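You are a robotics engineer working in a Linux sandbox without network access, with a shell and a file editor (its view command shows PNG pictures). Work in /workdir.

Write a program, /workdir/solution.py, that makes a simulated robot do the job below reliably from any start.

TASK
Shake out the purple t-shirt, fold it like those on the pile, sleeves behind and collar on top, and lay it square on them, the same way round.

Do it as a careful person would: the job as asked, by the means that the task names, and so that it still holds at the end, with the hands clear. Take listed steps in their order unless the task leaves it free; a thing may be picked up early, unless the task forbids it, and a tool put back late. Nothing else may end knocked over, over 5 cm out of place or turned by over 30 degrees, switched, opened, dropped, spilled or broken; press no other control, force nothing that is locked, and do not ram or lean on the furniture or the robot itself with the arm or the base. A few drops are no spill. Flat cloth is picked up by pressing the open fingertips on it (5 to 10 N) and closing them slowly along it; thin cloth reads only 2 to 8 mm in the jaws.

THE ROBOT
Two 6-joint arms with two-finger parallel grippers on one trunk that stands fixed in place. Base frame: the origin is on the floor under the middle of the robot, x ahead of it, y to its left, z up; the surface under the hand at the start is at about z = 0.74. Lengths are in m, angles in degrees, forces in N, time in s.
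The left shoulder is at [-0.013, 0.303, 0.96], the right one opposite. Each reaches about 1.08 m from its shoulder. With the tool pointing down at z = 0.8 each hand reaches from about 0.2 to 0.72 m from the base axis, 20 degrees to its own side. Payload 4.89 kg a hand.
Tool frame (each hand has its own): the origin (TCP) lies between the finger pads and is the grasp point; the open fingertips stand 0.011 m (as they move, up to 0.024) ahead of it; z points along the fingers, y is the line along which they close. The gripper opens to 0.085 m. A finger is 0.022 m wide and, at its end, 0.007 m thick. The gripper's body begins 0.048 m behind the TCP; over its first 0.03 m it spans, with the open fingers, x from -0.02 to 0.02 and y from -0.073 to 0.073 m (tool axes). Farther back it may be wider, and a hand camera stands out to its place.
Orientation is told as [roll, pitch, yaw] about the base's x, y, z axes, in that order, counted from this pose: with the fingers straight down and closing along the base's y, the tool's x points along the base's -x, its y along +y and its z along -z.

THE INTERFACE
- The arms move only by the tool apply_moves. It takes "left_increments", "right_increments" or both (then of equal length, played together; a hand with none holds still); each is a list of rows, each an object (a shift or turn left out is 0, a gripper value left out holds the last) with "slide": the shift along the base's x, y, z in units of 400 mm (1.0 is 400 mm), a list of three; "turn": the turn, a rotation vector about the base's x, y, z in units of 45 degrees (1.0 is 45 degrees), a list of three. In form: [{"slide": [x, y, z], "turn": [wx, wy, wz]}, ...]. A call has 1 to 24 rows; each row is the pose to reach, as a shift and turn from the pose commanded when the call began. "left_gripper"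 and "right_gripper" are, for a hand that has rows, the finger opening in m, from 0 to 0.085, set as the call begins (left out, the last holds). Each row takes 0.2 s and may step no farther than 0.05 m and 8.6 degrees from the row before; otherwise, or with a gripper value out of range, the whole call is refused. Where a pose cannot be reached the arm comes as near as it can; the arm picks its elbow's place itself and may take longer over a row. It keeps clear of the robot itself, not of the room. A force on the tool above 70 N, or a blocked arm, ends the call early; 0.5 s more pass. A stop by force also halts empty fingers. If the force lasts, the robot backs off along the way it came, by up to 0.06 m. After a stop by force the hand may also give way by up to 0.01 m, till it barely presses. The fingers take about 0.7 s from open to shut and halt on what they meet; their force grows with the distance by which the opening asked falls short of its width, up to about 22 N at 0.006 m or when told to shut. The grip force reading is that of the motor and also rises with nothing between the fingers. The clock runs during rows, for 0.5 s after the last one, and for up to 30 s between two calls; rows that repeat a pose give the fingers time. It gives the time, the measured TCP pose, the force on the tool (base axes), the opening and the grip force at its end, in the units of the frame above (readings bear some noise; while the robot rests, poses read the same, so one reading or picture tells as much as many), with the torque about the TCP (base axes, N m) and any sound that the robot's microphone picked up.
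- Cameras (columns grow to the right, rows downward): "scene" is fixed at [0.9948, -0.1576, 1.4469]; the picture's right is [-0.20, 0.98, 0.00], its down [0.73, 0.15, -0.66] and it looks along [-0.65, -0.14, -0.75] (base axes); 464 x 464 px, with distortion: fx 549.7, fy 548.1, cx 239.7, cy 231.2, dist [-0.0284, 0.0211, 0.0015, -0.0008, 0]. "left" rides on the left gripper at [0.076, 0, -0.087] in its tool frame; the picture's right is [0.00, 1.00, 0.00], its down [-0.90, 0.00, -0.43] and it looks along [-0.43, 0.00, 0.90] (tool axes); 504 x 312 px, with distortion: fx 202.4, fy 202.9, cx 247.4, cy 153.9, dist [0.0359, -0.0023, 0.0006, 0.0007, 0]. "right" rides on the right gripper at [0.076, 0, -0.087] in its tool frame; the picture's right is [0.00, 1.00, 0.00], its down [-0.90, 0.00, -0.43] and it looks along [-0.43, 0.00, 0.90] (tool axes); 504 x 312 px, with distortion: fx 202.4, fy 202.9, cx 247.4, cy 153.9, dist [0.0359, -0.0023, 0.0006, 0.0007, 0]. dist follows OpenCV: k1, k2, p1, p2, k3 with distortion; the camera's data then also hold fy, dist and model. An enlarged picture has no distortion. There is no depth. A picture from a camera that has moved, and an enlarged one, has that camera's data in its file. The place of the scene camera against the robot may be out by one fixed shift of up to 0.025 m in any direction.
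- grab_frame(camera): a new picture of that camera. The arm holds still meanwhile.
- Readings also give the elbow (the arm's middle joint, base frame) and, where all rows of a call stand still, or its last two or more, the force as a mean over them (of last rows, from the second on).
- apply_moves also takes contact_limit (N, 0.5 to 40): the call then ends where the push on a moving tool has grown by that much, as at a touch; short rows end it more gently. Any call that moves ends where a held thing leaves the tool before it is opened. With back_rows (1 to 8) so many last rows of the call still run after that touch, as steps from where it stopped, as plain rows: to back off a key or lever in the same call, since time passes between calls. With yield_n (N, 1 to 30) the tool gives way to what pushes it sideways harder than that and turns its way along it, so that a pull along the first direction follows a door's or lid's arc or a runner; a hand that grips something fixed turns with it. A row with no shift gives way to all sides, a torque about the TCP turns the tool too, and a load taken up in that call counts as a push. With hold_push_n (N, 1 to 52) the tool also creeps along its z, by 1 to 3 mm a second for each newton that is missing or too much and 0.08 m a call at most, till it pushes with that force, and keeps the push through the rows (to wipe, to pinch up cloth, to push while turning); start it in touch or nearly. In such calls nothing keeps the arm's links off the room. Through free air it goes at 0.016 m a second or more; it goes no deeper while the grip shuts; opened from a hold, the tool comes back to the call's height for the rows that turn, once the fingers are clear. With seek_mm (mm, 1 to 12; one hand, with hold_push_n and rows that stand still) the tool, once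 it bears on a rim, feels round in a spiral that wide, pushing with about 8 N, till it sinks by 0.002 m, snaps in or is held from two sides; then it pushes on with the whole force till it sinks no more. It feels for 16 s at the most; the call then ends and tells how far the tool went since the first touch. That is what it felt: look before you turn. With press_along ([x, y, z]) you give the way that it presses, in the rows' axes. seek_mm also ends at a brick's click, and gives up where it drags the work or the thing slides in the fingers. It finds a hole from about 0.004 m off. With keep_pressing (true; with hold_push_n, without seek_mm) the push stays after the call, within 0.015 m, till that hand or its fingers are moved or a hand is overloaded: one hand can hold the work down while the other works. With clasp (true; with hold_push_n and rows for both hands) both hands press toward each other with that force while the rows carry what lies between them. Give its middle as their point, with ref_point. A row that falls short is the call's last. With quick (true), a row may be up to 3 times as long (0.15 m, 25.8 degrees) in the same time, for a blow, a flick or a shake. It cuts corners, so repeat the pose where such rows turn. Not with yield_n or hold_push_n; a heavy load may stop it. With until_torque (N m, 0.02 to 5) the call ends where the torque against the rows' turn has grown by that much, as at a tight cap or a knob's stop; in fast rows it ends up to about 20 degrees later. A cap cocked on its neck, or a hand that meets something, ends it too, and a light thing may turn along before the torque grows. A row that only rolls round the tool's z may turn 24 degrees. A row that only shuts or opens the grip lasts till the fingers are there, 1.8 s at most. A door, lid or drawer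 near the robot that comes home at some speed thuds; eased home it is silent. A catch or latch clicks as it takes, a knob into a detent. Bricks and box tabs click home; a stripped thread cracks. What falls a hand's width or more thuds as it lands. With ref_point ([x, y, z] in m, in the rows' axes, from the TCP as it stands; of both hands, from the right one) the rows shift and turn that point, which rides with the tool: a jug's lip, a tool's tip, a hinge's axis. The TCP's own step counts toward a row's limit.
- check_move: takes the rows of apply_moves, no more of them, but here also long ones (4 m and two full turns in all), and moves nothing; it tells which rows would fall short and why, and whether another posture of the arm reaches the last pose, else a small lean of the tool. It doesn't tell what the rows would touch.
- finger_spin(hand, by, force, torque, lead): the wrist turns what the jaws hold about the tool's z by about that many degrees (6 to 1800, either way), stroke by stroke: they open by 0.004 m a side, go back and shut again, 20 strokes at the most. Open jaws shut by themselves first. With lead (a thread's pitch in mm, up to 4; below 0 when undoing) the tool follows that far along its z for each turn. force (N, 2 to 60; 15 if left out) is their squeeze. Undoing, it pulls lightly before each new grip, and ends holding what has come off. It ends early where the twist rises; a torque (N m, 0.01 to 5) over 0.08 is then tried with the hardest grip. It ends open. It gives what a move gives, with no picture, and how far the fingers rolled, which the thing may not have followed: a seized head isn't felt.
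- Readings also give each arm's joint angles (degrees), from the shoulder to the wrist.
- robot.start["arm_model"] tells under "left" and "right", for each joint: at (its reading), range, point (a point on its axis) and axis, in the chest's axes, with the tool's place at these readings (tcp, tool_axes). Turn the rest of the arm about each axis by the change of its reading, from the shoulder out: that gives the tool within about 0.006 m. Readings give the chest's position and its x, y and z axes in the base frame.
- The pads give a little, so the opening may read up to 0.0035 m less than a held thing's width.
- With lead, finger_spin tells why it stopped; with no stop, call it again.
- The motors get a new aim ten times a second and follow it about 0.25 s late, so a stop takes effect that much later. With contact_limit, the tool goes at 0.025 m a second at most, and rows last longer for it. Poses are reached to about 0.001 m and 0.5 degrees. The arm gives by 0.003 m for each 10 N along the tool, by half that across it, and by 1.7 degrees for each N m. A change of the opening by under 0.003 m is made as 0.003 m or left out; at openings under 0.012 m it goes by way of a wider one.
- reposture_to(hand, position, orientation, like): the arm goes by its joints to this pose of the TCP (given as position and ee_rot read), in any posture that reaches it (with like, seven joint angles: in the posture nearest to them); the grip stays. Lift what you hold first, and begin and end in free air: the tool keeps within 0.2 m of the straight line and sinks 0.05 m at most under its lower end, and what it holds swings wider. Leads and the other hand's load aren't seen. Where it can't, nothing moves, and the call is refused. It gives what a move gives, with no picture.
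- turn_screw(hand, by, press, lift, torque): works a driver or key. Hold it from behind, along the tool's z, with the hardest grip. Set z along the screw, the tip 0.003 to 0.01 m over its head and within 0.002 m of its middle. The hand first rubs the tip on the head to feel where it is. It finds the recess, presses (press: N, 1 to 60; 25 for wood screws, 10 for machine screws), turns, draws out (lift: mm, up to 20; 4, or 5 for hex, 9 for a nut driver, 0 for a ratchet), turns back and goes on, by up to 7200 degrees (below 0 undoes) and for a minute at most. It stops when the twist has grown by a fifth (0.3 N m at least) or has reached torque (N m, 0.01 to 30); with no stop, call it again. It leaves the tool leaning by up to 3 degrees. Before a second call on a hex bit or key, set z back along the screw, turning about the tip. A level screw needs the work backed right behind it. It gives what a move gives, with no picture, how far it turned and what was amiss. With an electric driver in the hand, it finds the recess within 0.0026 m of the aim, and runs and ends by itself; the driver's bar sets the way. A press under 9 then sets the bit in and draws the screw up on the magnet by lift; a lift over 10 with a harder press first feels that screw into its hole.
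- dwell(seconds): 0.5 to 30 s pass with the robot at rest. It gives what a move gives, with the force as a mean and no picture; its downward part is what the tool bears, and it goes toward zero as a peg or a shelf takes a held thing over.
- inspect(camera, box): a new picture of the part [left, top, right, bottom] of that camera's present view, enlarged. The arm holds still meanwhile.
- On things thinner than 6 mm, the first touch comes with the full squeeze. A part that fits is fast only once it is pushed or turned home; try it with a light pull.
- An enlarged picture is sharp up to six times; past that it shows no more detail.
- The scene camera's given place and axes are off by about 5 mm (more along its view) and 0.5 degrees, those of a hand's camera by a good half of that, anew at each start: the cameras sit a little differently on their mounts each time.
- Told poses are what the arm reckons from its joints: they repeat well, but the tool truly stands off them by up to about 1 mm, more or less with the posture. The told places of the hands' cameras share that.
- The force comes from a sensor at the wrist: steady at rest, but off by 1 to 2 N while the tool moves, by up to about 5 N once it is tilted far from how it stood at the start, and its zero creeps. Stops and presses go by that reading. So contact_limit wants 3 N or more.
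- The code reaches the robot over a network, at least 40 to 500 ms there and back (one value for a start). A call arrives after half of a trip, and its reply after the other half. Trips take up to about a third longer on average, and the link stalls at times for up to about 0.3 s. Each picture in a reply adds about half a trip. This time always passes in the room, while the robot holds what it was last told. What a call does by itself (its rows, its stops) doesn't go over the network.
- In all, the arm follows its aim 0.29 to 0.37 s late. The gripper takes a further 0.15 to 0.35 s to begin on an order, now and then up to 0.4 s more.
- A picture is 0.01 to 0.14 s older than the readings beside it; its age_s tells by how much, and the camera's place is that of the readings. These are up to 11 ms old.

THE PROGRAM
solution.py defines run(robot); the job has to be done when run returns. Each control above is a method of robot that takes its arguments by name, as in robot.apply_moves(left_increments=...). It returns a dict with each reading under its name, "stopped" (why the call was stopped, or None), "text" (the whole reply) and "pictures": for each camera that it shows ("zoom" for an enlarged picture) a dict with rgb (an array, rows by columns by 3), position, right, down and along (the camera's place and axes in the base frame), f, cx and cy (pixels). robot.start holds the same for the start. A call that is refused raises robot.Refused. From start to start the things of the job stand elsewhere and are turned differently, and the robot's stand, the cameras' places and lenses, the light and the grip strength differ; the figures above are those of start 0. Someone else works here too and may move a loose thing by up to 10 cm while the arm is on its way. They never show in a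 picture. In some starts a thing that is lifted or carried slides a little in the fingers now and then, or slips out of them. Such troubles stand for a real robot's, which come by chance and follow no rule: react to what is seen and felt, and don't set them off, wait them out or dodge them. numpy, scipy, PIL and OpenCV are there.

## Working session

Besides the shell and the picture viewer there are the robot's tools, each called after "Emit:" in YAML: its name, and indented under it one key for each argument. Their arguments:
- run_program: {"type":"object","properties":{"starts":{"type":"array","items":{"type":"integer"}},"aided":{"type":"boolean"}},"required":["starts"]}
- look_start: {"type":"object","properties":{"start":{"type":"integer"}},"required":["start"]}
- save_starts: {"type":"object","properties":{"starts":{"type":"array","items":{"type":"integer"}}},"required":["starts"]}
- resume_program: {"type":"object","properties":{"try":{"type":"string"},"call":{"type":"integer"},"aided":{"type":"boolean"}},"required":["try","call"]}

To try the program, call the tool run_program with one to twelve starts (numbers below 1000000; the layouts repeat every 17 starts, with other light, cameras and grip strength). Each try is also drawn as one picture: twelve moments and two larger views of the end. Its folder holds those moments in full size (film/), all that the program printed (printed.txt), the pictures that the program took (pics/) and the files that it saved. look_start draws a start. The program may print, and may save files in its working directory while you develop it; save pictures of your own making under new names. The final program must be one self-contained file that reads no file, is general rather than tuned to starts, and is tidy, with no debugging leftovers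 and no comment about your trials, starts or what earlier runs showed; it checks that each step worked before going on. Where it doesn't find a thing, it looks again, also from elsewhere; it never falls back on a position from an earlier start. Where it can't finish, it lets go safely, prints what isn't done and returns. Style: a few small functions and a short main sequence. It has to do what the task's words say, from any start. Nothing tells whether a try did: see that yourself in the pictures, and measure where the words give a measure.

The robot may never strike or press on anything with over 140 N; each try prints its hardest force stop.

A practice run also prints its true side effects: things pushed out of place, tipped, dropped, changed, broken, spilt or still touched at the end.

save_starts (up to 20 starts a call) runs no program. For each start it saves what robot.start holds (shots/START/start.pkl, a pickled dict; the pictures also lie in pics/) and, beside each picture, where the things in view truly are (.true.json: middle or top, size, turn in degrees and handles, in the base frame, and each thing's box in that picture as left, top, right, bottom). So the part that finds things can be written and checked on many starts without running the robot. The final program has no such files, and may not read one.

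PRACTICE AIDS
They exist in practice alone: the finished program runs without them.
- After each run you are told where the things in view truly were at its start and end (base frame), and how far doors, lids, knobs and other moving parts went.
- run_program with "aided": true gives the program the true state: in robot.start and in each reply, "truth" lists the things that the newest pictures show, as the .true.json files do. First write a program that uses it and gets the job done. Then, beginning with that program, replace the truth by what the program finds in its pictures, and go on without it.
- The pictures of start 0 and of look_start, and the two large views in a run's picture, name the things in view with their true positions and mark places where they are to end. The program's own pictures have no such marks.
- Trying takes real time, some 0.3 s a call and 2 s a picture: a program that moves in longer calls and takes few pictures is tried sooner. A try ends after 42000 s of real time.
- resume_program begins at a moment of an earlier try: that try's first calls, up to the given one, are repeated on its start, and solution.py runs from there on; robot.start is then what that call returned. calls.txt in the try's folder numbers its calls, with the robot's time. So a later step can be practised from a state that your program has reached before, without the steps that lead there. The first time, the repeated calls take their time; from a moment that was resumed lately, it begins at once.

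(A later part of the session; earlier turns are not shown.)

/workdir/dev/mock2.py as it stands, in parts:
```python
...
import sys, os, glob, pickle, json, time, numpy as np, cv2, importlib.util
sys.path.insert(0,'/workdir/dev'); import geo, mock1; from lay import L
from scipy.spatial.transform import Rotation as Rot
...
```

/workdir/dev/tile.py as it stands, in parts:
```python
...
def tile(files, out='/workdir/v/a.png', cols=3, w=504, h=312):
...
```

View /workdir/v/a.png

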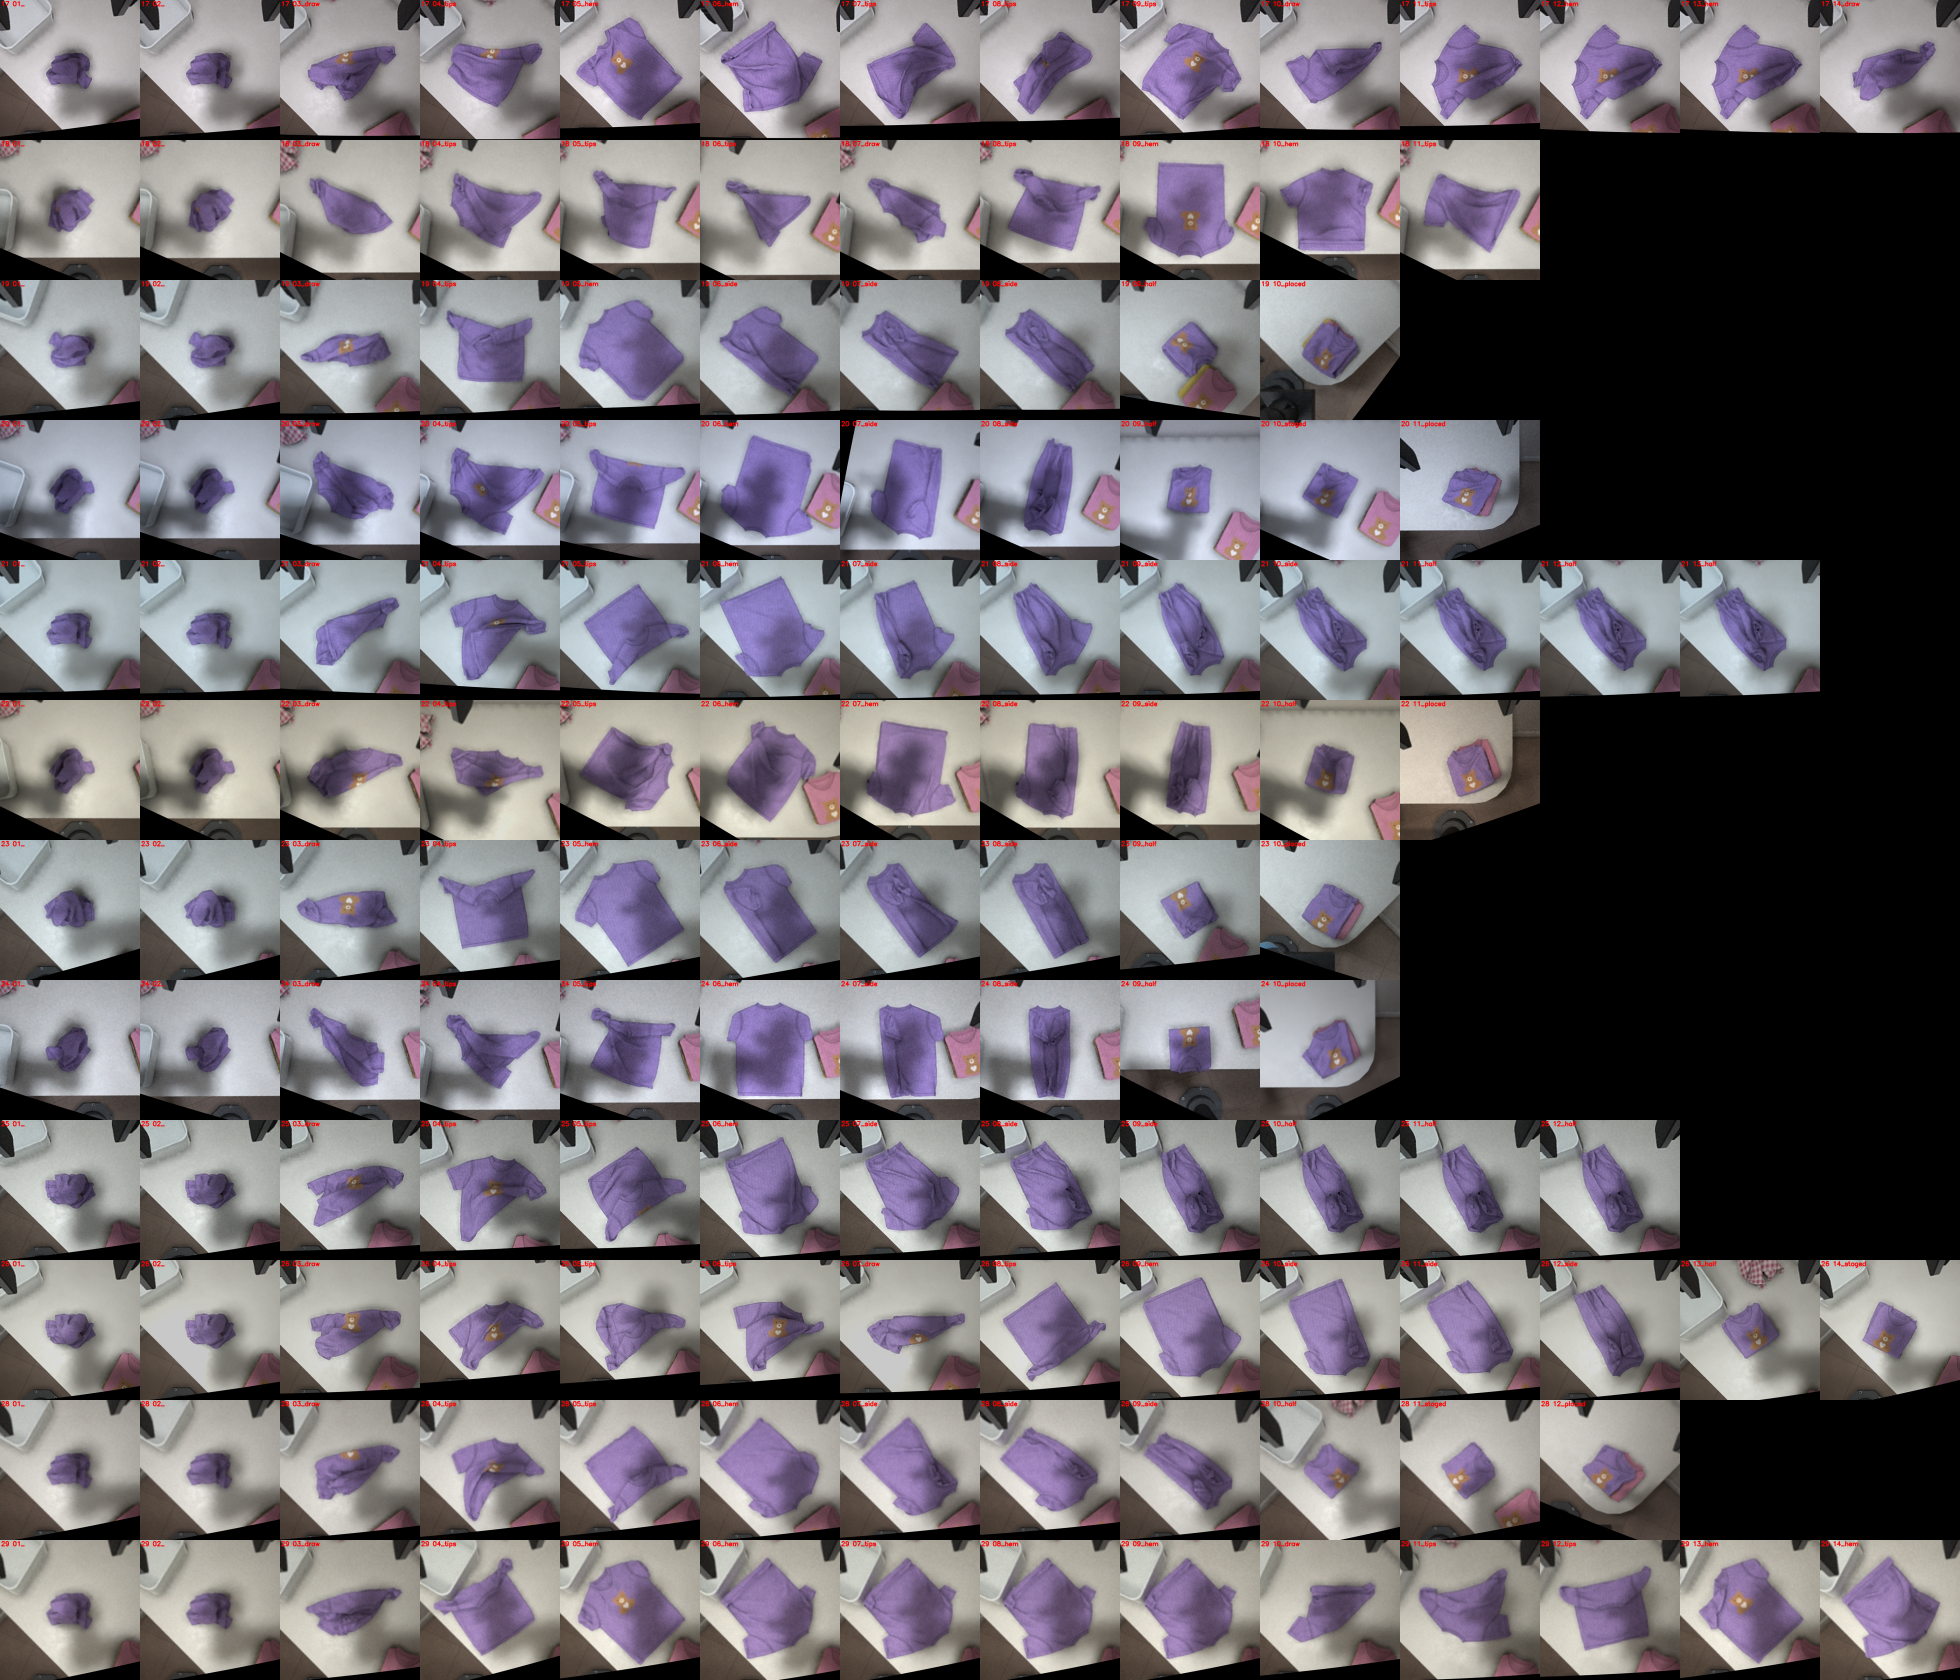

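```bash
cd /workdir; cat dev/tile.py; python3 - <<'E'
import sys,glob; sys.path.insert(0,'/workdir/dev')
from tile import *
rows=[]
for s in [19,20,22,23,24,26,28]:
    fs=sorted(glob.glob(f'runs/017_start{s}/w*.png'))
    for f in fs:
        im=cv2.imread(f); im=np.clip(im*(200/max(60,np.percentile(im,90))),0,255).astype(np.uint8); cv2.putText(im,str(s)+' '+os.path.basename(f)[1:-4],(3,18),0,.65,(0,0,255),2); rows.append(im)
tile(rows,cols=6,w=320,h=320)
E
```

```text
import sys, cv2, numpy as np, os
def tile(files, out='/workdir/v/a.png', cols=3, w=504, h=312):
    ims=[]
    for f in files:
        im=cv2.imread(f) if isinstance(f,str) else f
        s=min(w/im.shape[1],h/im.shape[0]); im=cv2.resize(im,None,fx=s,fy=s,interpolation=cv2.INTER_AREA if s<1 else cv2.INTER_CUBIC)[:h,:w]
        c=np.zeros((h,w,3),np.uint8); c[:im.shape[0],:im.shape[1]]=im
        if isinstance(f,str): cv2.putText(c,'/'.join(x for x in f.split('/')[-3:] if x not in('pics','runs','film')).replace('.png','').replace('start','s'),(3,13),0,.42,(0,255,255),1)
        ims.append(c)
    while len(ims)%cols: ims.append(np.zeros((h,w,3),np.uint8))
    cv2.imwrite(out,np.vstack([np.hstack(ims[i:i+cols]) for i in range(0,len(ims),cols)]))
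if __name__=='__main__':
    tile([f for f in sys.argv[4:] if os.path.exists(f)],cols=int(sys.argv[1]),w=int(sys.argv[2]),h=int(sys.argv[3]))
```

View /workdir/v/a.png

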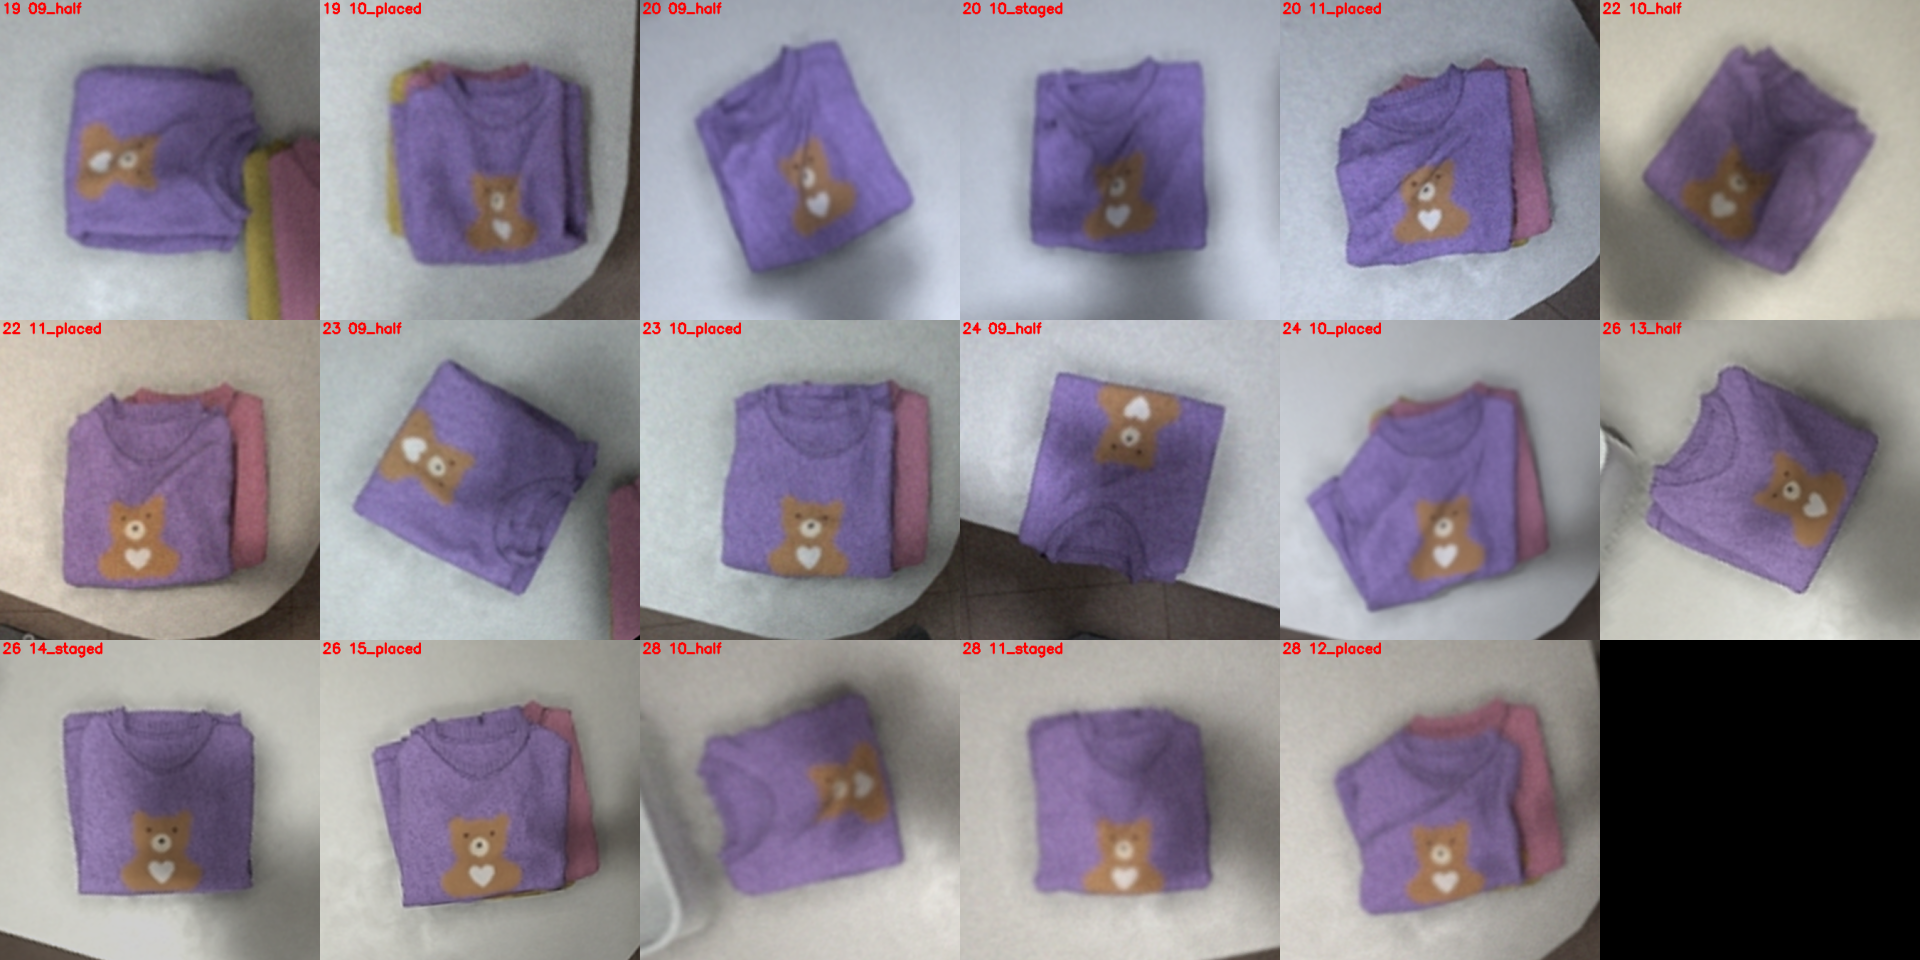

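```bash
cd /workdir; sed "s/{'centre.*//" runs/017_start23/log.txt | grep -v SHORT | cut -c1-250 | tail -60; ls runs/017_start23 runs/017_start23/film
```

```text
  66.6   release ('right', 0.0036, [0.001, 0.001, 0.0]) ('left', 0.0024, [-0.001, 0.0, -0.0])
  75.2   see purple 4 call 34 [0.702, -0.36] area 0.0997 emblem 0 whole True 
  75.2   hem ([0.548, -0.387], 10) 0.0012
  75.2   flat None [0.447, 0.348]
  75.2 lay_by_hem call 34
  75.2   plan [[0.539, -0.24], [0.59, -0.522]] (632, [([0.56, -0.412], 34)]) cpu 11.8
  75.2       left closing -80 from [0.539, -0.24, 0.0, 0.0, 0.0, 9.652] to [0.485, -0.3, 0.012, 0.0, 0.0, 33.135] leans [0, 0, 8, 25, 38, 51, 38, 17, 8, 0, 0]
  75.2       right closing 100 from [0.59, -0.522, 0.0, 0.0, 0.0, 9.652] to [0.635, -0.524, 0.012, 0.0, 0.0, 33.135] leans [0, 0, 6, 18, 48, 60, 48, 18, 6, 0, 0]
  95.5   pinch True ('left', 0.0053, [0.003, -0.014, 0.003], [-1.4, 0.6, 7.5]) ('right', 0.0032, [-0.002, 0.013, 0.004], [0.1, -0.2, 7.2])
 109.0   release ('left', 0.0043, [0.001, 0.0, -0.0]) ('right', 0.0032, [0.0, 0.0, 0.0])
 117.1   see purple 5 call 45 [0.725, -0.298] area 0.1438 emblem 0 whole True 
 117.1   hem ([0.545, -0.423], 34) 0.0021
 117.1   flat ([0.544, -0.423], 34) [0.441, 0.443]
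 117.1 fold_sides call 45
 117.1   flap 1 hem [0.146, 0.019] 0.066
 117.1   flap 1 sleeve [0.222, 0.323] 0.148
 117.1   plan [[0.479, -0.291], [0.689, -0.058]] (145, []) cpu 1.4
 117.1       left closing -56 from [0.479, -0.291, 0.0, -4.985, -3.339, -146.18] to [0.524, -0.37, 0.016, -3.339, 4.985, -146.18] leans [6, 12, 8, 0, 0, 0, 6]
 117.1       right closing -56 from [0.689, -0.058, 0.0, 9.97, 6.679, 33.82] to [0.817, -0.249, 0.026, 10.067, -36.588, 33.82] leans [12, 6, 12, 36, 36, 36, 38]
 117.1    STOP 46 stopped in row 9 (left hand): the arm was blocked (arm near the other arm); the commanded pose is now the measured one
 130.9   pinch True ('left', 0.0036, [0.012, -0.018, 0.004], [-1.5, 2.3, 9.7]) ('right', 0.0043, [0.012, -0.016, 0.005], [0.2, 0.8, 8.8])
 135.1   release ('left', 0.0036, [-0.001, 0.001, -0.005]) ('right', 0.004, [-0.001, -0.001, -0.004])
 152.3   see purple 6 call 63 [0.743, -0.337] area 0.111 emblem 0 whole True 
 152.3   frame [0.546, -0.434] 35.5
 152.3   flap -1 hem [0.143, 0.022] 0.065
 152.3   flap -1 sleeve [0.184, 0.315] 0.109
 152.3   plan [[0.647, -0.537], [0.909, -0.4]] None cpu 0.4
 152.3   flap -1 sleeve [0.184, 0.315] 0.109
 152.3   plan [[0.909, -0.4]] (6, []) cpu 0.1
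 152.3       right closing 126 from [0.909, -0.4, 0.0, 0.0, 0.0, 35.519] to [0.82, -0.275, 0.026, -24.401, 34.185, 35.519] leans [0, 6, 12, 24, 30, 36, 42]
 160.3   pinch True ('right', 0.0036, [-0.011, 0.015, 0.006], [1.4, -1.2, 7.2])
 163.3   release ('right', 0.0036, [-0.001, 0.001, -0.004])
 168.3   see purple 7 call 71 [0.718, -0.321] area 0.0884 emblem 0 whole True 
 168.3   frame [0.545, -0.433] 35.7
 168.3   flap -1 hem [0.149, 0.045] 0.069
 168.3   plan [[0.669, -0.527]] (8, []) cpu 0.4
 168.3       right closing 126 from [0.669, -0.527, 0.0, 0.0, 0.0, 35.676] to [0.573, -0.45, 0.016, -30.743, 22.245, 35.676] leans [0, 6, 13, 19, 27, 32, 38]
 176.1   pinch True ('right', 0.0032, [-0.01, 0.016, 0.004], [1.3, -2.0, 8.5])
 179.1   release ('right', 0.0029, [-0.001, 0.001, -0.003])
 184.3   see purple 8 call 79 [0.71, -0.309] area 0.082 emblem 0 whole True 
 184.3   frame [0.521, -0.409] 29.0
 184.3 fold_in_half call 79
 184.3   plan [[0.86, -0.149], [0.917, -0.268]] (67, []) cpu 0.6
 184.3       left closing -131 from [0.86, -0.149, 0.0, -13.632, 11.754, -40.77] to [0.508, -0.353, 0.042, -28.679, -14.884, -40.77] leans [18, 13, 17, 22, 27, 32, 32]
 184.3       right closing -151 from [0.917, -0.268, 0.0, 0.0, 0.0, 119.23] to [0.559, -0.468, 0.042, -6.294, -37.9, 119.23] leans [0, 12, 18, 25, 32, 43, 38]
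 193.5   pinch True ('left', 0.0024, [-0.011, -0.015, 0.006], [0.9, 1.6, 9.1]) ('right', 0.0024, [-0.016, -0.009, 0.005], [2.7, 1.2, 10.1])
 197.9   release ('left', 0.0019, [-0.001, -0.0, -0.007]) ('right', 0.0024, [-0.002, -0.001, -0.006])
 207.1   see purple 9 call 88 [0.584, -0.379] area 0.0398 emblem 29 whole True 
 207.1   rect [0.585, -0.379] -150.0 [0.198, 0.206] extent [[-0.101, -0.108], [0.101, 0.106]]
 209.8   see pink 9 call 90 [0.376, -0.522] area 0.0383 emblem 53 whole True 
 209.8   rect [0.374, -0.521] -31.0 [0.18, 0.214] extent [[-0.092, -0.11], [0.094, 0.114]]
 209.8 plan_stacking call 90
 209.8   plan [[0.61, -0.265], [0.483, -0.339]] (755, []) cpu 1.6
 209.8       left closing -60 from [0.61, -0.265, 0.0, 0.0, 0.0, -150.0] to [0.274, -0.537, 0.075, -6.215, 58.765, -31.0] leans [0, 0, 0, 0, 0, 6, 13, 22, 52, 59]
 209.8       right closing -60 from [0.483, -0.339, 0.0, -15.588, -9.0, -150.0] to [0.399, -0.612, 0.075, 23.569, 55.177, -31.0] leans [18, 19, 19, 22, 19, 13, 13, 13, 19, 60]
 219.8   pinch True ('left', 0.0036, [0.011, -0.017, 0.008], [-2.7, 3.4, 14.6]) ('right', 0.0043, [0.01, -0.018, 0.01], [0.9, 0.2, 7.0])
 229.5   release ('left', 0.0036, [-0.0, 0.0, 0.001]) ('right', 0.004, [0.001, 0.001, 0.0])
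 240.2   see purple 10 call 102 [0.366, -0.532] area 0.039 emblem 34 whole True 
 240.2   rect [0.369, -0.532] -32.0 [0.187, 0.211] extent [[-0.095, -0.109], [0.098, 0.108]]
 242.9 end
runs/017_start23:
calls.txt
film
film.png
log.txt
pics
printed.txt
solution.py
v01_.png
v02_.png
v03_draw.png
v04_tips.png
v05_hem.png
v06_side.png
v07_side.png
v08_side.png
v09_half.png
v10_placed.png
w09_half.png
w10_placed.png

runs/017_start23/film:
00_0s.png
01_18s.png
02_34s.png
03_53s.png
04_67s.png
05_101s.png
06_117s.png
07_139s.png
08_156s.png
09_184s.png
10_210s.png
11_243s.png
```

View /workdir/runs/017_start23/film.png

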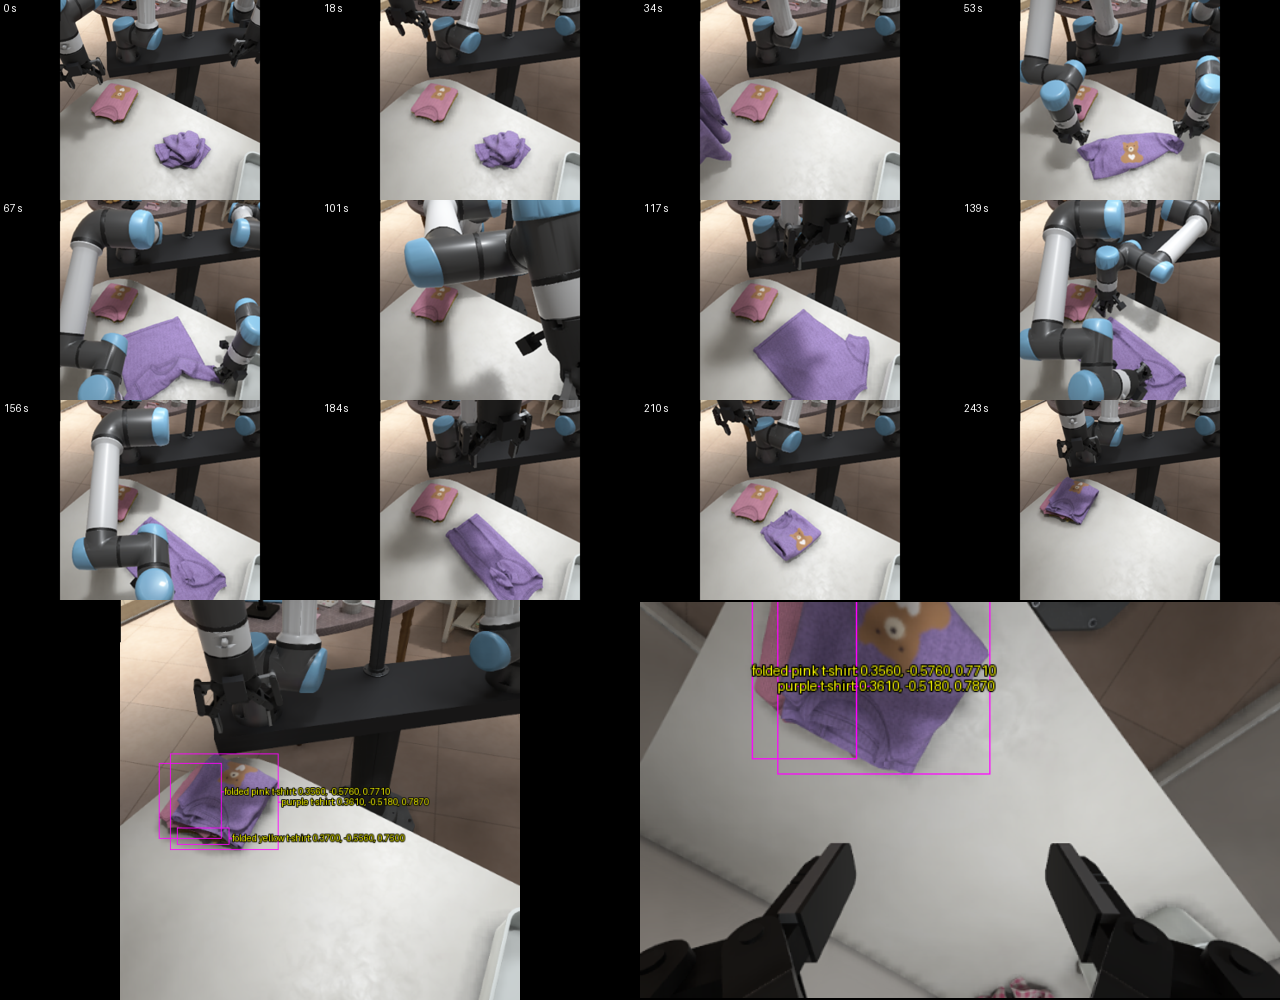

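```bash
cd /workdir; f(){ sed "s/{'centre.*//" runs/017_start$1/log.txt | grep -v SHORT | cut -c1-220 | awk -v a=$2 -v b=$3 '$1+0>=a && $1+0<=b'; }; echo 17; f 17 70 190; echo 29; f 29 110 190; echo 22; f 22 70 250; echo 18; f 18 170 340
```

```text
17
  72.4   release ('left', 0.0043, [0.0, 0.001, 0.002]) ('right', 0.0037, [-0.0, 0.0, 0.0])
  83.8   see purple 4 call 36 [0.781, -0.385] area 0.0779 emblem 13 whole True 
  83.8   hem ([0.684, -0.283], -36) 0.0067
  83.8   flat None [0.347, 0.379]
  83.8 lay_by_hem call 36
  83.8   plan [[0.771, -0.205], [0.627, -0.417]] (702, [([0.576, -0.54], 44)]) cpu 20.5
  83.8       left closing -126 from [0.771, -0.205, 0.0, -9.668, 7.109, -36.328] to [0.487, -0.449, 0.012, -14.501, 10.663, 41.747] leans [12, 18, 24, 36, 42, 54, 42, 18, 12, 12, 18]
  83.8       right closing 54 from [0.627, -0.417, 0.0, 0.0, 0.0, -36.328] to [0.665, -0.631, 0.012, 0.0, 0.0, 41.747] leans [0, 0, 8, 17, 38, 51, 38, 17, 8, 0, 0]
 113.0   pinch True ('left', 0.0037, [-0.011, -0.015, 0.005], [0.6, 1.3, 9.0]) ('right', 0.0025, [0.012, 0.016, 0.004], [-0.6, -1.3, 6.7])
 126.2   release ('left', 0.0031, [0.001, -0.0, -0.0]) ('right', 0.0025, [0.0, -0.001, 0.0])
 136.2   see purple 5 call 47 [0.704, -0.421] area 0.1248 emblem 36 whole True 
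 136.2   hem ([0.559, -0.56], 43) 0.0046
 136.2   flat None [0.377, 0.42]
 136.2 lay_by_hem call 47
 136.2   plan [[0.489, -0.465], [0.663, -0.647]] (771, [([0.88, -0.3], 214)]) cpu 10.7
 136.2       left closing -27 from [0.489, -0.465, 0.0, 16.478, 32.007, 62.759] to [0.808, -0.194, 0.012, -5.176, 16.162, 55.156] leans [36, 25, 34, 42, 42, 55, 42, 22, 13, 13, 17]
 136.2       right closing 133 from [0.663, -0.647, 0.0, 0.0, 0.0, 42.759] to [0.952, -0.406, 0.012, 0.0, 0.0, 35.156] leans [0, 0, 0, 0, 0, 6, 0, 0, 0, 0, 0]
 156.0   pinch True ('left', 0.0031, [0.017, -0.009, 0.009], [-3.3, 0.8, 7.3]) ('right', 0.0028, [-0.013, 0.015, 0.004], [0.9, -1.4, 5.9])
 168.8   release ('left', 0.0031, [-0.0, 0.001, -0.001]) ('right', 0.0028, [-0.001, 0.002, -0.001])
 177.6   see purple 6 call 58 [0.736, -0.373] area 0.1146 emblem 0 whole True 
 177.6   hem ([0.884, -0.258], 214) 0.0067
 177.6   flat None [0.432, 0.383]
 177.6 lay_by_tips call 58
 177.6   plan [[0.603, -0.495], [0.794, -0.162]] (185, [([0.64, -0.508], 44)]) cpu 4.0
 177.6       right closing 35 from [0.603, -0.495, 0.0, 0.0, 0.0, -55.443] to [0.759, -0.629, 0.012, 0.0, 0.0, 18.356] leans [0, 0, 6, 13, 30, 38, 30, 13, 6, 0, 0]
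 177.6       left closing -103 from [0.794, -0.162, 0.0, -11.691, 2.705, -13.029] to [0.521, -0.387, 0.012, -4.493, 7.198, 60.77] leans [12, 13, 13, 19, 25, 32, 22, 13, 6, 6, 8]
29
 110.5   see purple 5 call 45 [0.729, -0.321] area 0.1371 emblem 35 whole True 
 110.5   hem ([0.578, -0.474], 45) 0.0032
 110.5   flat ([0.58, -0.474], 44) [0.403, 0.436]
 110.5 lay_by_hem call 45
 110.5   plan [[0.493, -0.366], [0.68, -0.557]] (493, [([0.88, -0.172], 223)]) cpu 11.3
 110.5       left closing -45 from [0.493, -0.366, 0.0, 0.0, 0.0, -135.115] to [0.793, -0.08, 0.012, 0.0, 0.0, -135.967] leans [0, 8, 22, 32, 35, 46, 32, 13, 6, 0, 0]
 110.5       right closing 135 from [0.68, -0.557, 0.0, 0.0, 0.0, 44.885] to [0.967, -0.264, 0.012, -4.251, -4.234, 44.033] leans [0, 0, 0, 0, 0, 0, 0, 0, 0, 0, 6]
 129.3   pinch True ('left', 0.0032, [0.013, -0.013, 0.004], [-1.0, 0.9, 6.6]) ('right', 0.0036, [-0.015, 0.014, 0.003], [-0.4, -0.3, 7.3])
 139.3   release ('left', 0.0032, [0.001, -0.001, 0.0]) ('right', 0.0036, [0.0, 0.0, -0.001])
 147.2   see purple 6 call 56 [0.767, -0.282] area 0.1216 emblem 0 whole True 
 147.2   hem ([0.915, -0.162], 220) 0.0044
 147.2   flat None [0.444, 0.39]
 147.2 lay_by_tips call 56
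 147.2   plan [[0.669, -0.443], [0.82, -0.072]] (76, [([0.88, -0.156], 213)]) cpu 4.6
 147.2       right closing 54 from [0.669, -0.443, 0.0, 0.0, 0.0, -35.681] to [0.979, -0.305, 0.012, -3.5, -4.874, 20.6] leans [0, 0, 0, 0, 0, 0, 0, 0, 0, 0, 6]
 147.2       left closing -83 from [0.82, -0.072, 0.0, -29.791, -3.533, 6.763] to [0.781, -0.007, 0.012, -24.54, 3.132, 63.044] leans [30, 12, 6, 0, 0, 8, 0, 0, 6, 12, 25]
 155.2    STOP 58 stopped in row 2 (left hand): the force on the tool passed its limit at 70 N (the readings are from after the stop); the commanded pose is now the mea
 156.2   pinch False ('right', 0.0405, [-0.0, 0.001, 0.047], [0.2, -0.7, 0.9]) ('left', 0.0399, [0.002, 0.0, 0.058], [-1.2, 0.8, -0.4])
 156.2   release ('right', 0.0405, [-0.31, -0.137, 0.035]) ('left', 0.0399, [0.041, -0.064, 0.046])
 163.4   see purple 7 call 62 [0.767, -0.282] area 0.1224 emblem 0 whole True 
 163.4   hem ([0.916, -0.162], 221) 0.0044
 163.4   flat None [0.445, 0.392]
 163.4 lay_by_hem call 62
 163.4   plan [[0.989, -0.269], [0.819, -0.081]] (500, [([0.88, -0.172], 223)]) cpu 12.0
 163.4       right closing 131 from [0.989, -0.269, 0.0, -9.073, -7.854, 40.881] to [0.967, -0.264, 0.012, -4.536, -3.927, 41.91] leans [12, 8, 0, 0, 0, 0, 0, 0, 0, 0, 6]
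 163.4       left closing -49 from [0.819, -0.081, 0.0, -4.536, -3.927, -139.119] to [0.793, -0.08, 0.012, 0.0, 0.0, -138.09] leans [6, 12, 18, 31, 35, 46, 32, 13, 6, 0, 0]
 179.5    STOP 64 stopped in row 5 (left hand): the force on the tool passed its limit at 133 N (the readings are from after the stop); the commanded pose is now the me
 184.0    STOP 66 stopped in row 11 (left hand): the force on the tool passed its limit at 155 N (the readings are from after the stop); the commanded pose is now the m
 187.0    TRAVEL FAILED {'right': ([0.989, -0.269, 0.076, -9.073, -7.854, 40.881], [0.988, -0.267, 0.086, -8.195, -7.34, 40.819]), 'left': ([0.819, -0.081, 0.075, -4.536, -3.927, -139.119], [0.815, -0.081, 0.085, -3.817,
 187.0   pinch False ('right', 0.0399, [-0.001, 0.001, 0.086], [0.4, -0.1, 0.3]) ('left', 0.0399, [-0.004, 0.0, 0.085], [-0.9, 0.5, 1.3])
 187.0   release ('right', 0.0399, [0.02, -0.003, 0.074]) ('left', 0.0399, [0.022, -0.001, 0.073])
22
  76.8   release ('left', 0.0045, [0.0, -0.0, 0.0]) ('right', 0.0045, [0.0, -0.0, 0.0])
  84.9   see purple 4 call 36 [0.783, 0.127] area 0.0554 emblem 14 whole True 
  84.9   hem ([0.861, 0.13], 172) 0.0218
  84.9 lay_by_tips call 36
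  84.9   plan [[0.681, 0.159], [0.787, -0.101]] (3, [([0.8, 0.068], 161)]) cpu 4.9
  84.9       left closing -19 from [0.681, 0.159, 0.0, 0.0, 0.0, -109.125] to [0.841, 0.184, 0.012, 0.0, 0.0, -144.799] leans [0, 0, 0, 0, 0, 0, 0, 0, 0, 0, 0]
  84.9       right closing 144 from [0.787, -0.101, 0.0, 0.0, 0.0, 54.16] to [0.759, -0.048, 0.012, 0.0, 0.0, 18.485] leans [0, 0, 0, 0, 0, 0, 0, 0, 0, 0, 0]
  98.3   pinch True ('left', 0.0035, [0.02, -0.007, 0.005], [-0.5, -0.5, 5.6]) ('right', 0.0035, [-0.016, 0.012, 0.009], [0.0, 0.4, 3.6])
 108.6   release ('left', 0.0035, [-0.0, 0.001, 0.0]) ('right', 0.0035, [-0.0, 0.0, 0.001])
 117.0   see purple 5 call 47 [0.662, 0.128] area 0.1049 emblem 0 whole True 
 117.0   hem ([0.597, -0.034], 68) 0.0087
 117.0   flat None [0.357, 0.411]
 117.0 lay_by_hem call 47
 117.0   plan [[0.495, 0.038], [0.765, -0.054]] (98, [([0.848, -0.044], 151)]) cpu 34.0
 117.0       right closing 68 from [0.495, 0.038, 0.0, 0.0, 0.0, -21.689] to [0.777, -0.17, 0.012, 0.0, 0.0, 57.752] leans [0, 0, 0, 0, 0, 0, 0, 0, 0, 0, 0]
 117.0       left closing 68 from [0.765, -0.054, 0.0, 0.0, 0.0, -21.689] to [0.919, 0.082, 0.012, -5.575, 2.217, 57.752] leans [0, 0, 0, 0, 0, 0, 0, 0, 0, 0, 6]
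 155.8   pinch True ('right', 0.0027, [0.005, 0.012, 0.004], [0.1, -0.1, 6.6]) ('left', 0.0065, [0.005, 0.011, 0.009], [0.2, -0.2, 6.7])
 167.5   release ('right', 0.0027, [-0.0, 0.0, 0.001]) ('left', 0.0027, [-0.0, 0.0, 0.001])
 176.0   see purple 6 call 58 [0.714, 0.015] area 0.1137 emblem 0 whole True 
 176.0   hem ([0.568, 0.133], -42) 0.0059
 176.0   flat None [0.372, 0.388]
 176.0 lay_by_hem call 58
 176.0   plan [[0.644, 0.199], [0.491, 0.016]] (150, [([0.848, 0.052], 171)]) cpu 29.3
 176.0       right closing -42 from [0.644, 0.199, 0.0, 0.0, 0.0, 47.814] to [0.825, -0.091, 0.012, 0.0, 0.0, -101.601] leans [0, 0, 0, 0, 0, 0, 0, 0, 0, 0, 0]
 176.0       left closing -42 from [0.491, 0.016, 0.0, -24.175, -26.675, 47.814] to [0.871, 0.195, 0.012, 0.0, 0.0, -101.601] leans [36, 22, 8, 0, 0, 0, 0, 0, 0, 0, 0]
 208.1    STOP 60 stopped in row 1 (left hand): the arm was blocked (arm near the other arm); the commanded pose is now the measured one
 209.0    STOP 61 stopped in row 2 (left hand): the arm was blocked (arm near the other arm); the commanded pose is now the measured one
 221.7   pinch True ('right', 0.002, [0.009, -0.008, 0.003], [-0.4, 0.7, 6.5]) ('left', 0.0025, [0.009, -0.009, 0.009], [1.8, 2.5, 6.6])
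 236.5   release ('right', 0.002, [-0.0, 0.001, -0.0]) ('left', 0.0015, [-0.001, -0.001, -0.001])
 245.4   see purple 7 call 75 [0.657, 0.074] area 0.1325 emblem 0 whole True 
 245.4   hem ([0.862, 0.052], 171) 0.0023
 245.4   flat ([0.861, 0.051], 172) [0.421, 0.42]
 245.4 fold_sides call 75
 245.4   flap 1 hem [0.137, 0.015] 0.064
 245.4   flap 1 sleeve [0.218, 0.317] 0.143
 245.4   plan [[0.826, -0.082], [0.516, -0.119]] (34, []) cpu 1.5
 245.4       left closing 82 from [0.826, -0.082, 0.0, -5.936, 0.873, -8.363] to [0.841, -0.002, 0.016, 5.236, 35.617, -8.363] leans [6, 6, 12, 24, 30, 36, 36]
 245.4       right closing 82 from [0.516, -0.119, 0.0, 0.0, 0.0, -8.363] to [0.548, 0.101, 0.026, 8.554, 16.936, -8.363] leans [0, 6, 12, 18, 18, 19, 19]
18
 174.4   see purple 7 call 68 [0.728, 0.135] area 0.0514 emblem 0 whole True 
 174.4   hem ([0.805, 0.123], 158) 0.0125
 174.4 lay_by_tips call 68
 174.4   plan [[0.617, -0.015], [0.854, 0.312]] (3, [([0.832, 0.084], 169)]) cpu 1.7
 174.4       right closing 36 from [0.617, -0.015, 0.0, 0.0, 0.0, 125.959] to [0.798, -0.091, 0.012, 0.0, 0.0, 150.274] leans [0, 0, 0, 0, 0, 0, 0, 0, 0, 0, 0]
 174.4       left closing -120 from [0.854, 0.312, 0.0, 0.0, 0.0, -30.039] to [0.866, 0.259, 0.012, 0.0, 0.0, -5.725] leans [0, 0, 0, 0, 0, 0, 0, 0, 0, 0, 0]
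 185.2   pinch True ('right', 0.0023, [0.016, 0.012, 0.006], [-1.6, -1.0, 6.3]) ('left', 0.0044, [-0.009, -0.016, 0.007], [0.4, 1.5, 6.5])
 195.9   release ('right', 0.0023, [-0.0, -0.0, -0.001]) ('left', 0.0044, [-0.0, -0.0, 0.001])
 205.0   see purple 8 call 79 [0.694, 0.122] area 0.0961 emblem 0 whole True 
 205.0   hem ([0.549, 0.171], -19) 0.0017
 205.0   flat None [0.408, 0.336]
 205.0 lay_by_hem call 79
 205.0   plan [[0.615, 0.303], [0.521, 0.027]] (250, [([0.896, 0.084], 179)]) cpu 27.1
 205.0       right closing -109 from [0.615, 0.303, 0.0, -5.676, 1.946, 161.078] to [0.894, -0.043, 0.012, -3.891, -11.352, -1.027] leans [6, 6, 6, 0, 0, 0, 0, 0, 0, 6, 12]
 205.0       left closing 71 from [0.521, 0.027, 0.0, -34.055, 11.674, -18.922] to [0.898, 0.211, 0.012, -4.053, -30.325, -181.027] leans [36, 36, 12, 6, 6, 6, 6, 13, 22, 27, 31]
 205.0    FORCE 80 54
 235.4    STOP 81 stopped in row 2 (left hand): the force on the tool passed its limit at 86 N (the readings are from after the stop) (hand on the other arm); the comma
 236.6    FORCE 82 59
 238.4    STOP 83 stopped in row 2 (left hand): the force on the tool passed its limit at 95 N (the readings are from after the stop) (hand on the other arm); the comma
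 251.9   pinch True ('right', 0.0048, [-0.006, -0.018, 0.004], [0.5, 2.1, 5.0]) ('left', 0.0023, [0.007, 0.019, 0.009], [-0.2, -2.1, 3.0])
 267.0   release ('right', 0.0039, [-0.0, 0.0, -0.0]) ('left', 0.0023, [0.0, 0.001, -0.0])
 276.3   see purple 9 call 96 [0.7, 0.083] area 0.1406 emblem 35 whole True 
 276.3   hem ([0.917, 0.076], 178) 0.003
 276.3   flat ([0.915, 0.075], 178) [0.423, 0.44]
 276.3 lay_by_hem call 96
 276.3   plan [[0.899, -0.06], [0.91, 0.217]] (485, [([0.496, 0.1], -1)]) cpu 27.9
 276.3       right closing 88 from [0.899, -0.06, 0.0, -5.995, 0.252, -2.405] to [0.494, -0.027, 0.012, 0.0, 0.0, -1.138] leans [6, 12, 25, 40, 48, 62, 48, 22, 8, 0, 0]
 276.3       left closing -92 from [0.91, 0.217, 0.0, -5.995, 0.252, -2.405] to [0.498, 0.227, 0.012, 0.0, 0.0, -1.138] leans [6, 6, 18, 31, 36, 48, 36, 12, 6, 0, 0]
 313.6   pinch True ('right', 0.0044, [0.0, 0.02, 0.004], [0.5, -0.9, 3.5]) ('left', 0.0039, [-0.0, -0.021, 0.003], [-1.5, 0.5, 9.4])
 324.6   release ('right', 0.0044, [-0.0, 0.0, 0.001]) ('left', 0.0037, [-0.001, -0.001, 0.001])
 332.8   see purple 10 call 107 [0.654, 0.1] area 0.1247 emblem 0 whole True 
 332.8   hem ([0.464, 0.094], -1) 0.0022
 332.8   flat None [0.432, 0.385]
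 332.8 lay_by_tips call 107
 332.8   plan [[0.832, 0.14], [0.479, -0.048]] (4, [([0.832, 0.084], 169)]) cpu 3.4
 332.8       left closing -171 from [0.832, 0.14, 0.0, 0.0, 0.0, -81.349] to [0.866, 0.258, 0.012, 0.0, 0.0, -30.297] leans [0, 0, 0, 0, 0, 0, 0, 0, 0, 0, 0]
 332.8       right closing 48 from [0.479, -0.048, 0.0, 0.0, 0.0, -42.244] to [0.798, -0.09, 0.012, 0.0, 0.0, 8.808] leans [0, 0, 0, 0, 0, 0, 0, 0, 0, 0, 0]
```

```bash
cd /workdir; python3 - <<'E'
import sys,glob; sys.path.insert(0,'/workdir/dev')
from tile import *
rows=[]
for s,ks in [(29,[1,4,5,6,14]),(17,[4,5,6,9]),(18,[9,10]),(22,[7]),(25,[6]),(21,[6]),(20,[6]),(26,[9]),(28,[6]),(19,[5])]:
    for k in ks:
        f=glob.glob(f'runs/017_start{s}/v{k:02d}*.png')[0]
        im=cv2.imread(f); im=np.clip(im*(200/max(60,np.percentile(im,90))),0,255).astype(np.uint8); cv2.putText(im,str(s)+' '+os.path.basename(f)[1:-4],(3,18),0,.65,(0,0,255),2); rows.append(im)
tile(rows,cols=6,w=330,h=330)
E
grep -h -A3 "tub" shots/29/pics/000_scene.true.json | head -30
```

```text
(no output)
```

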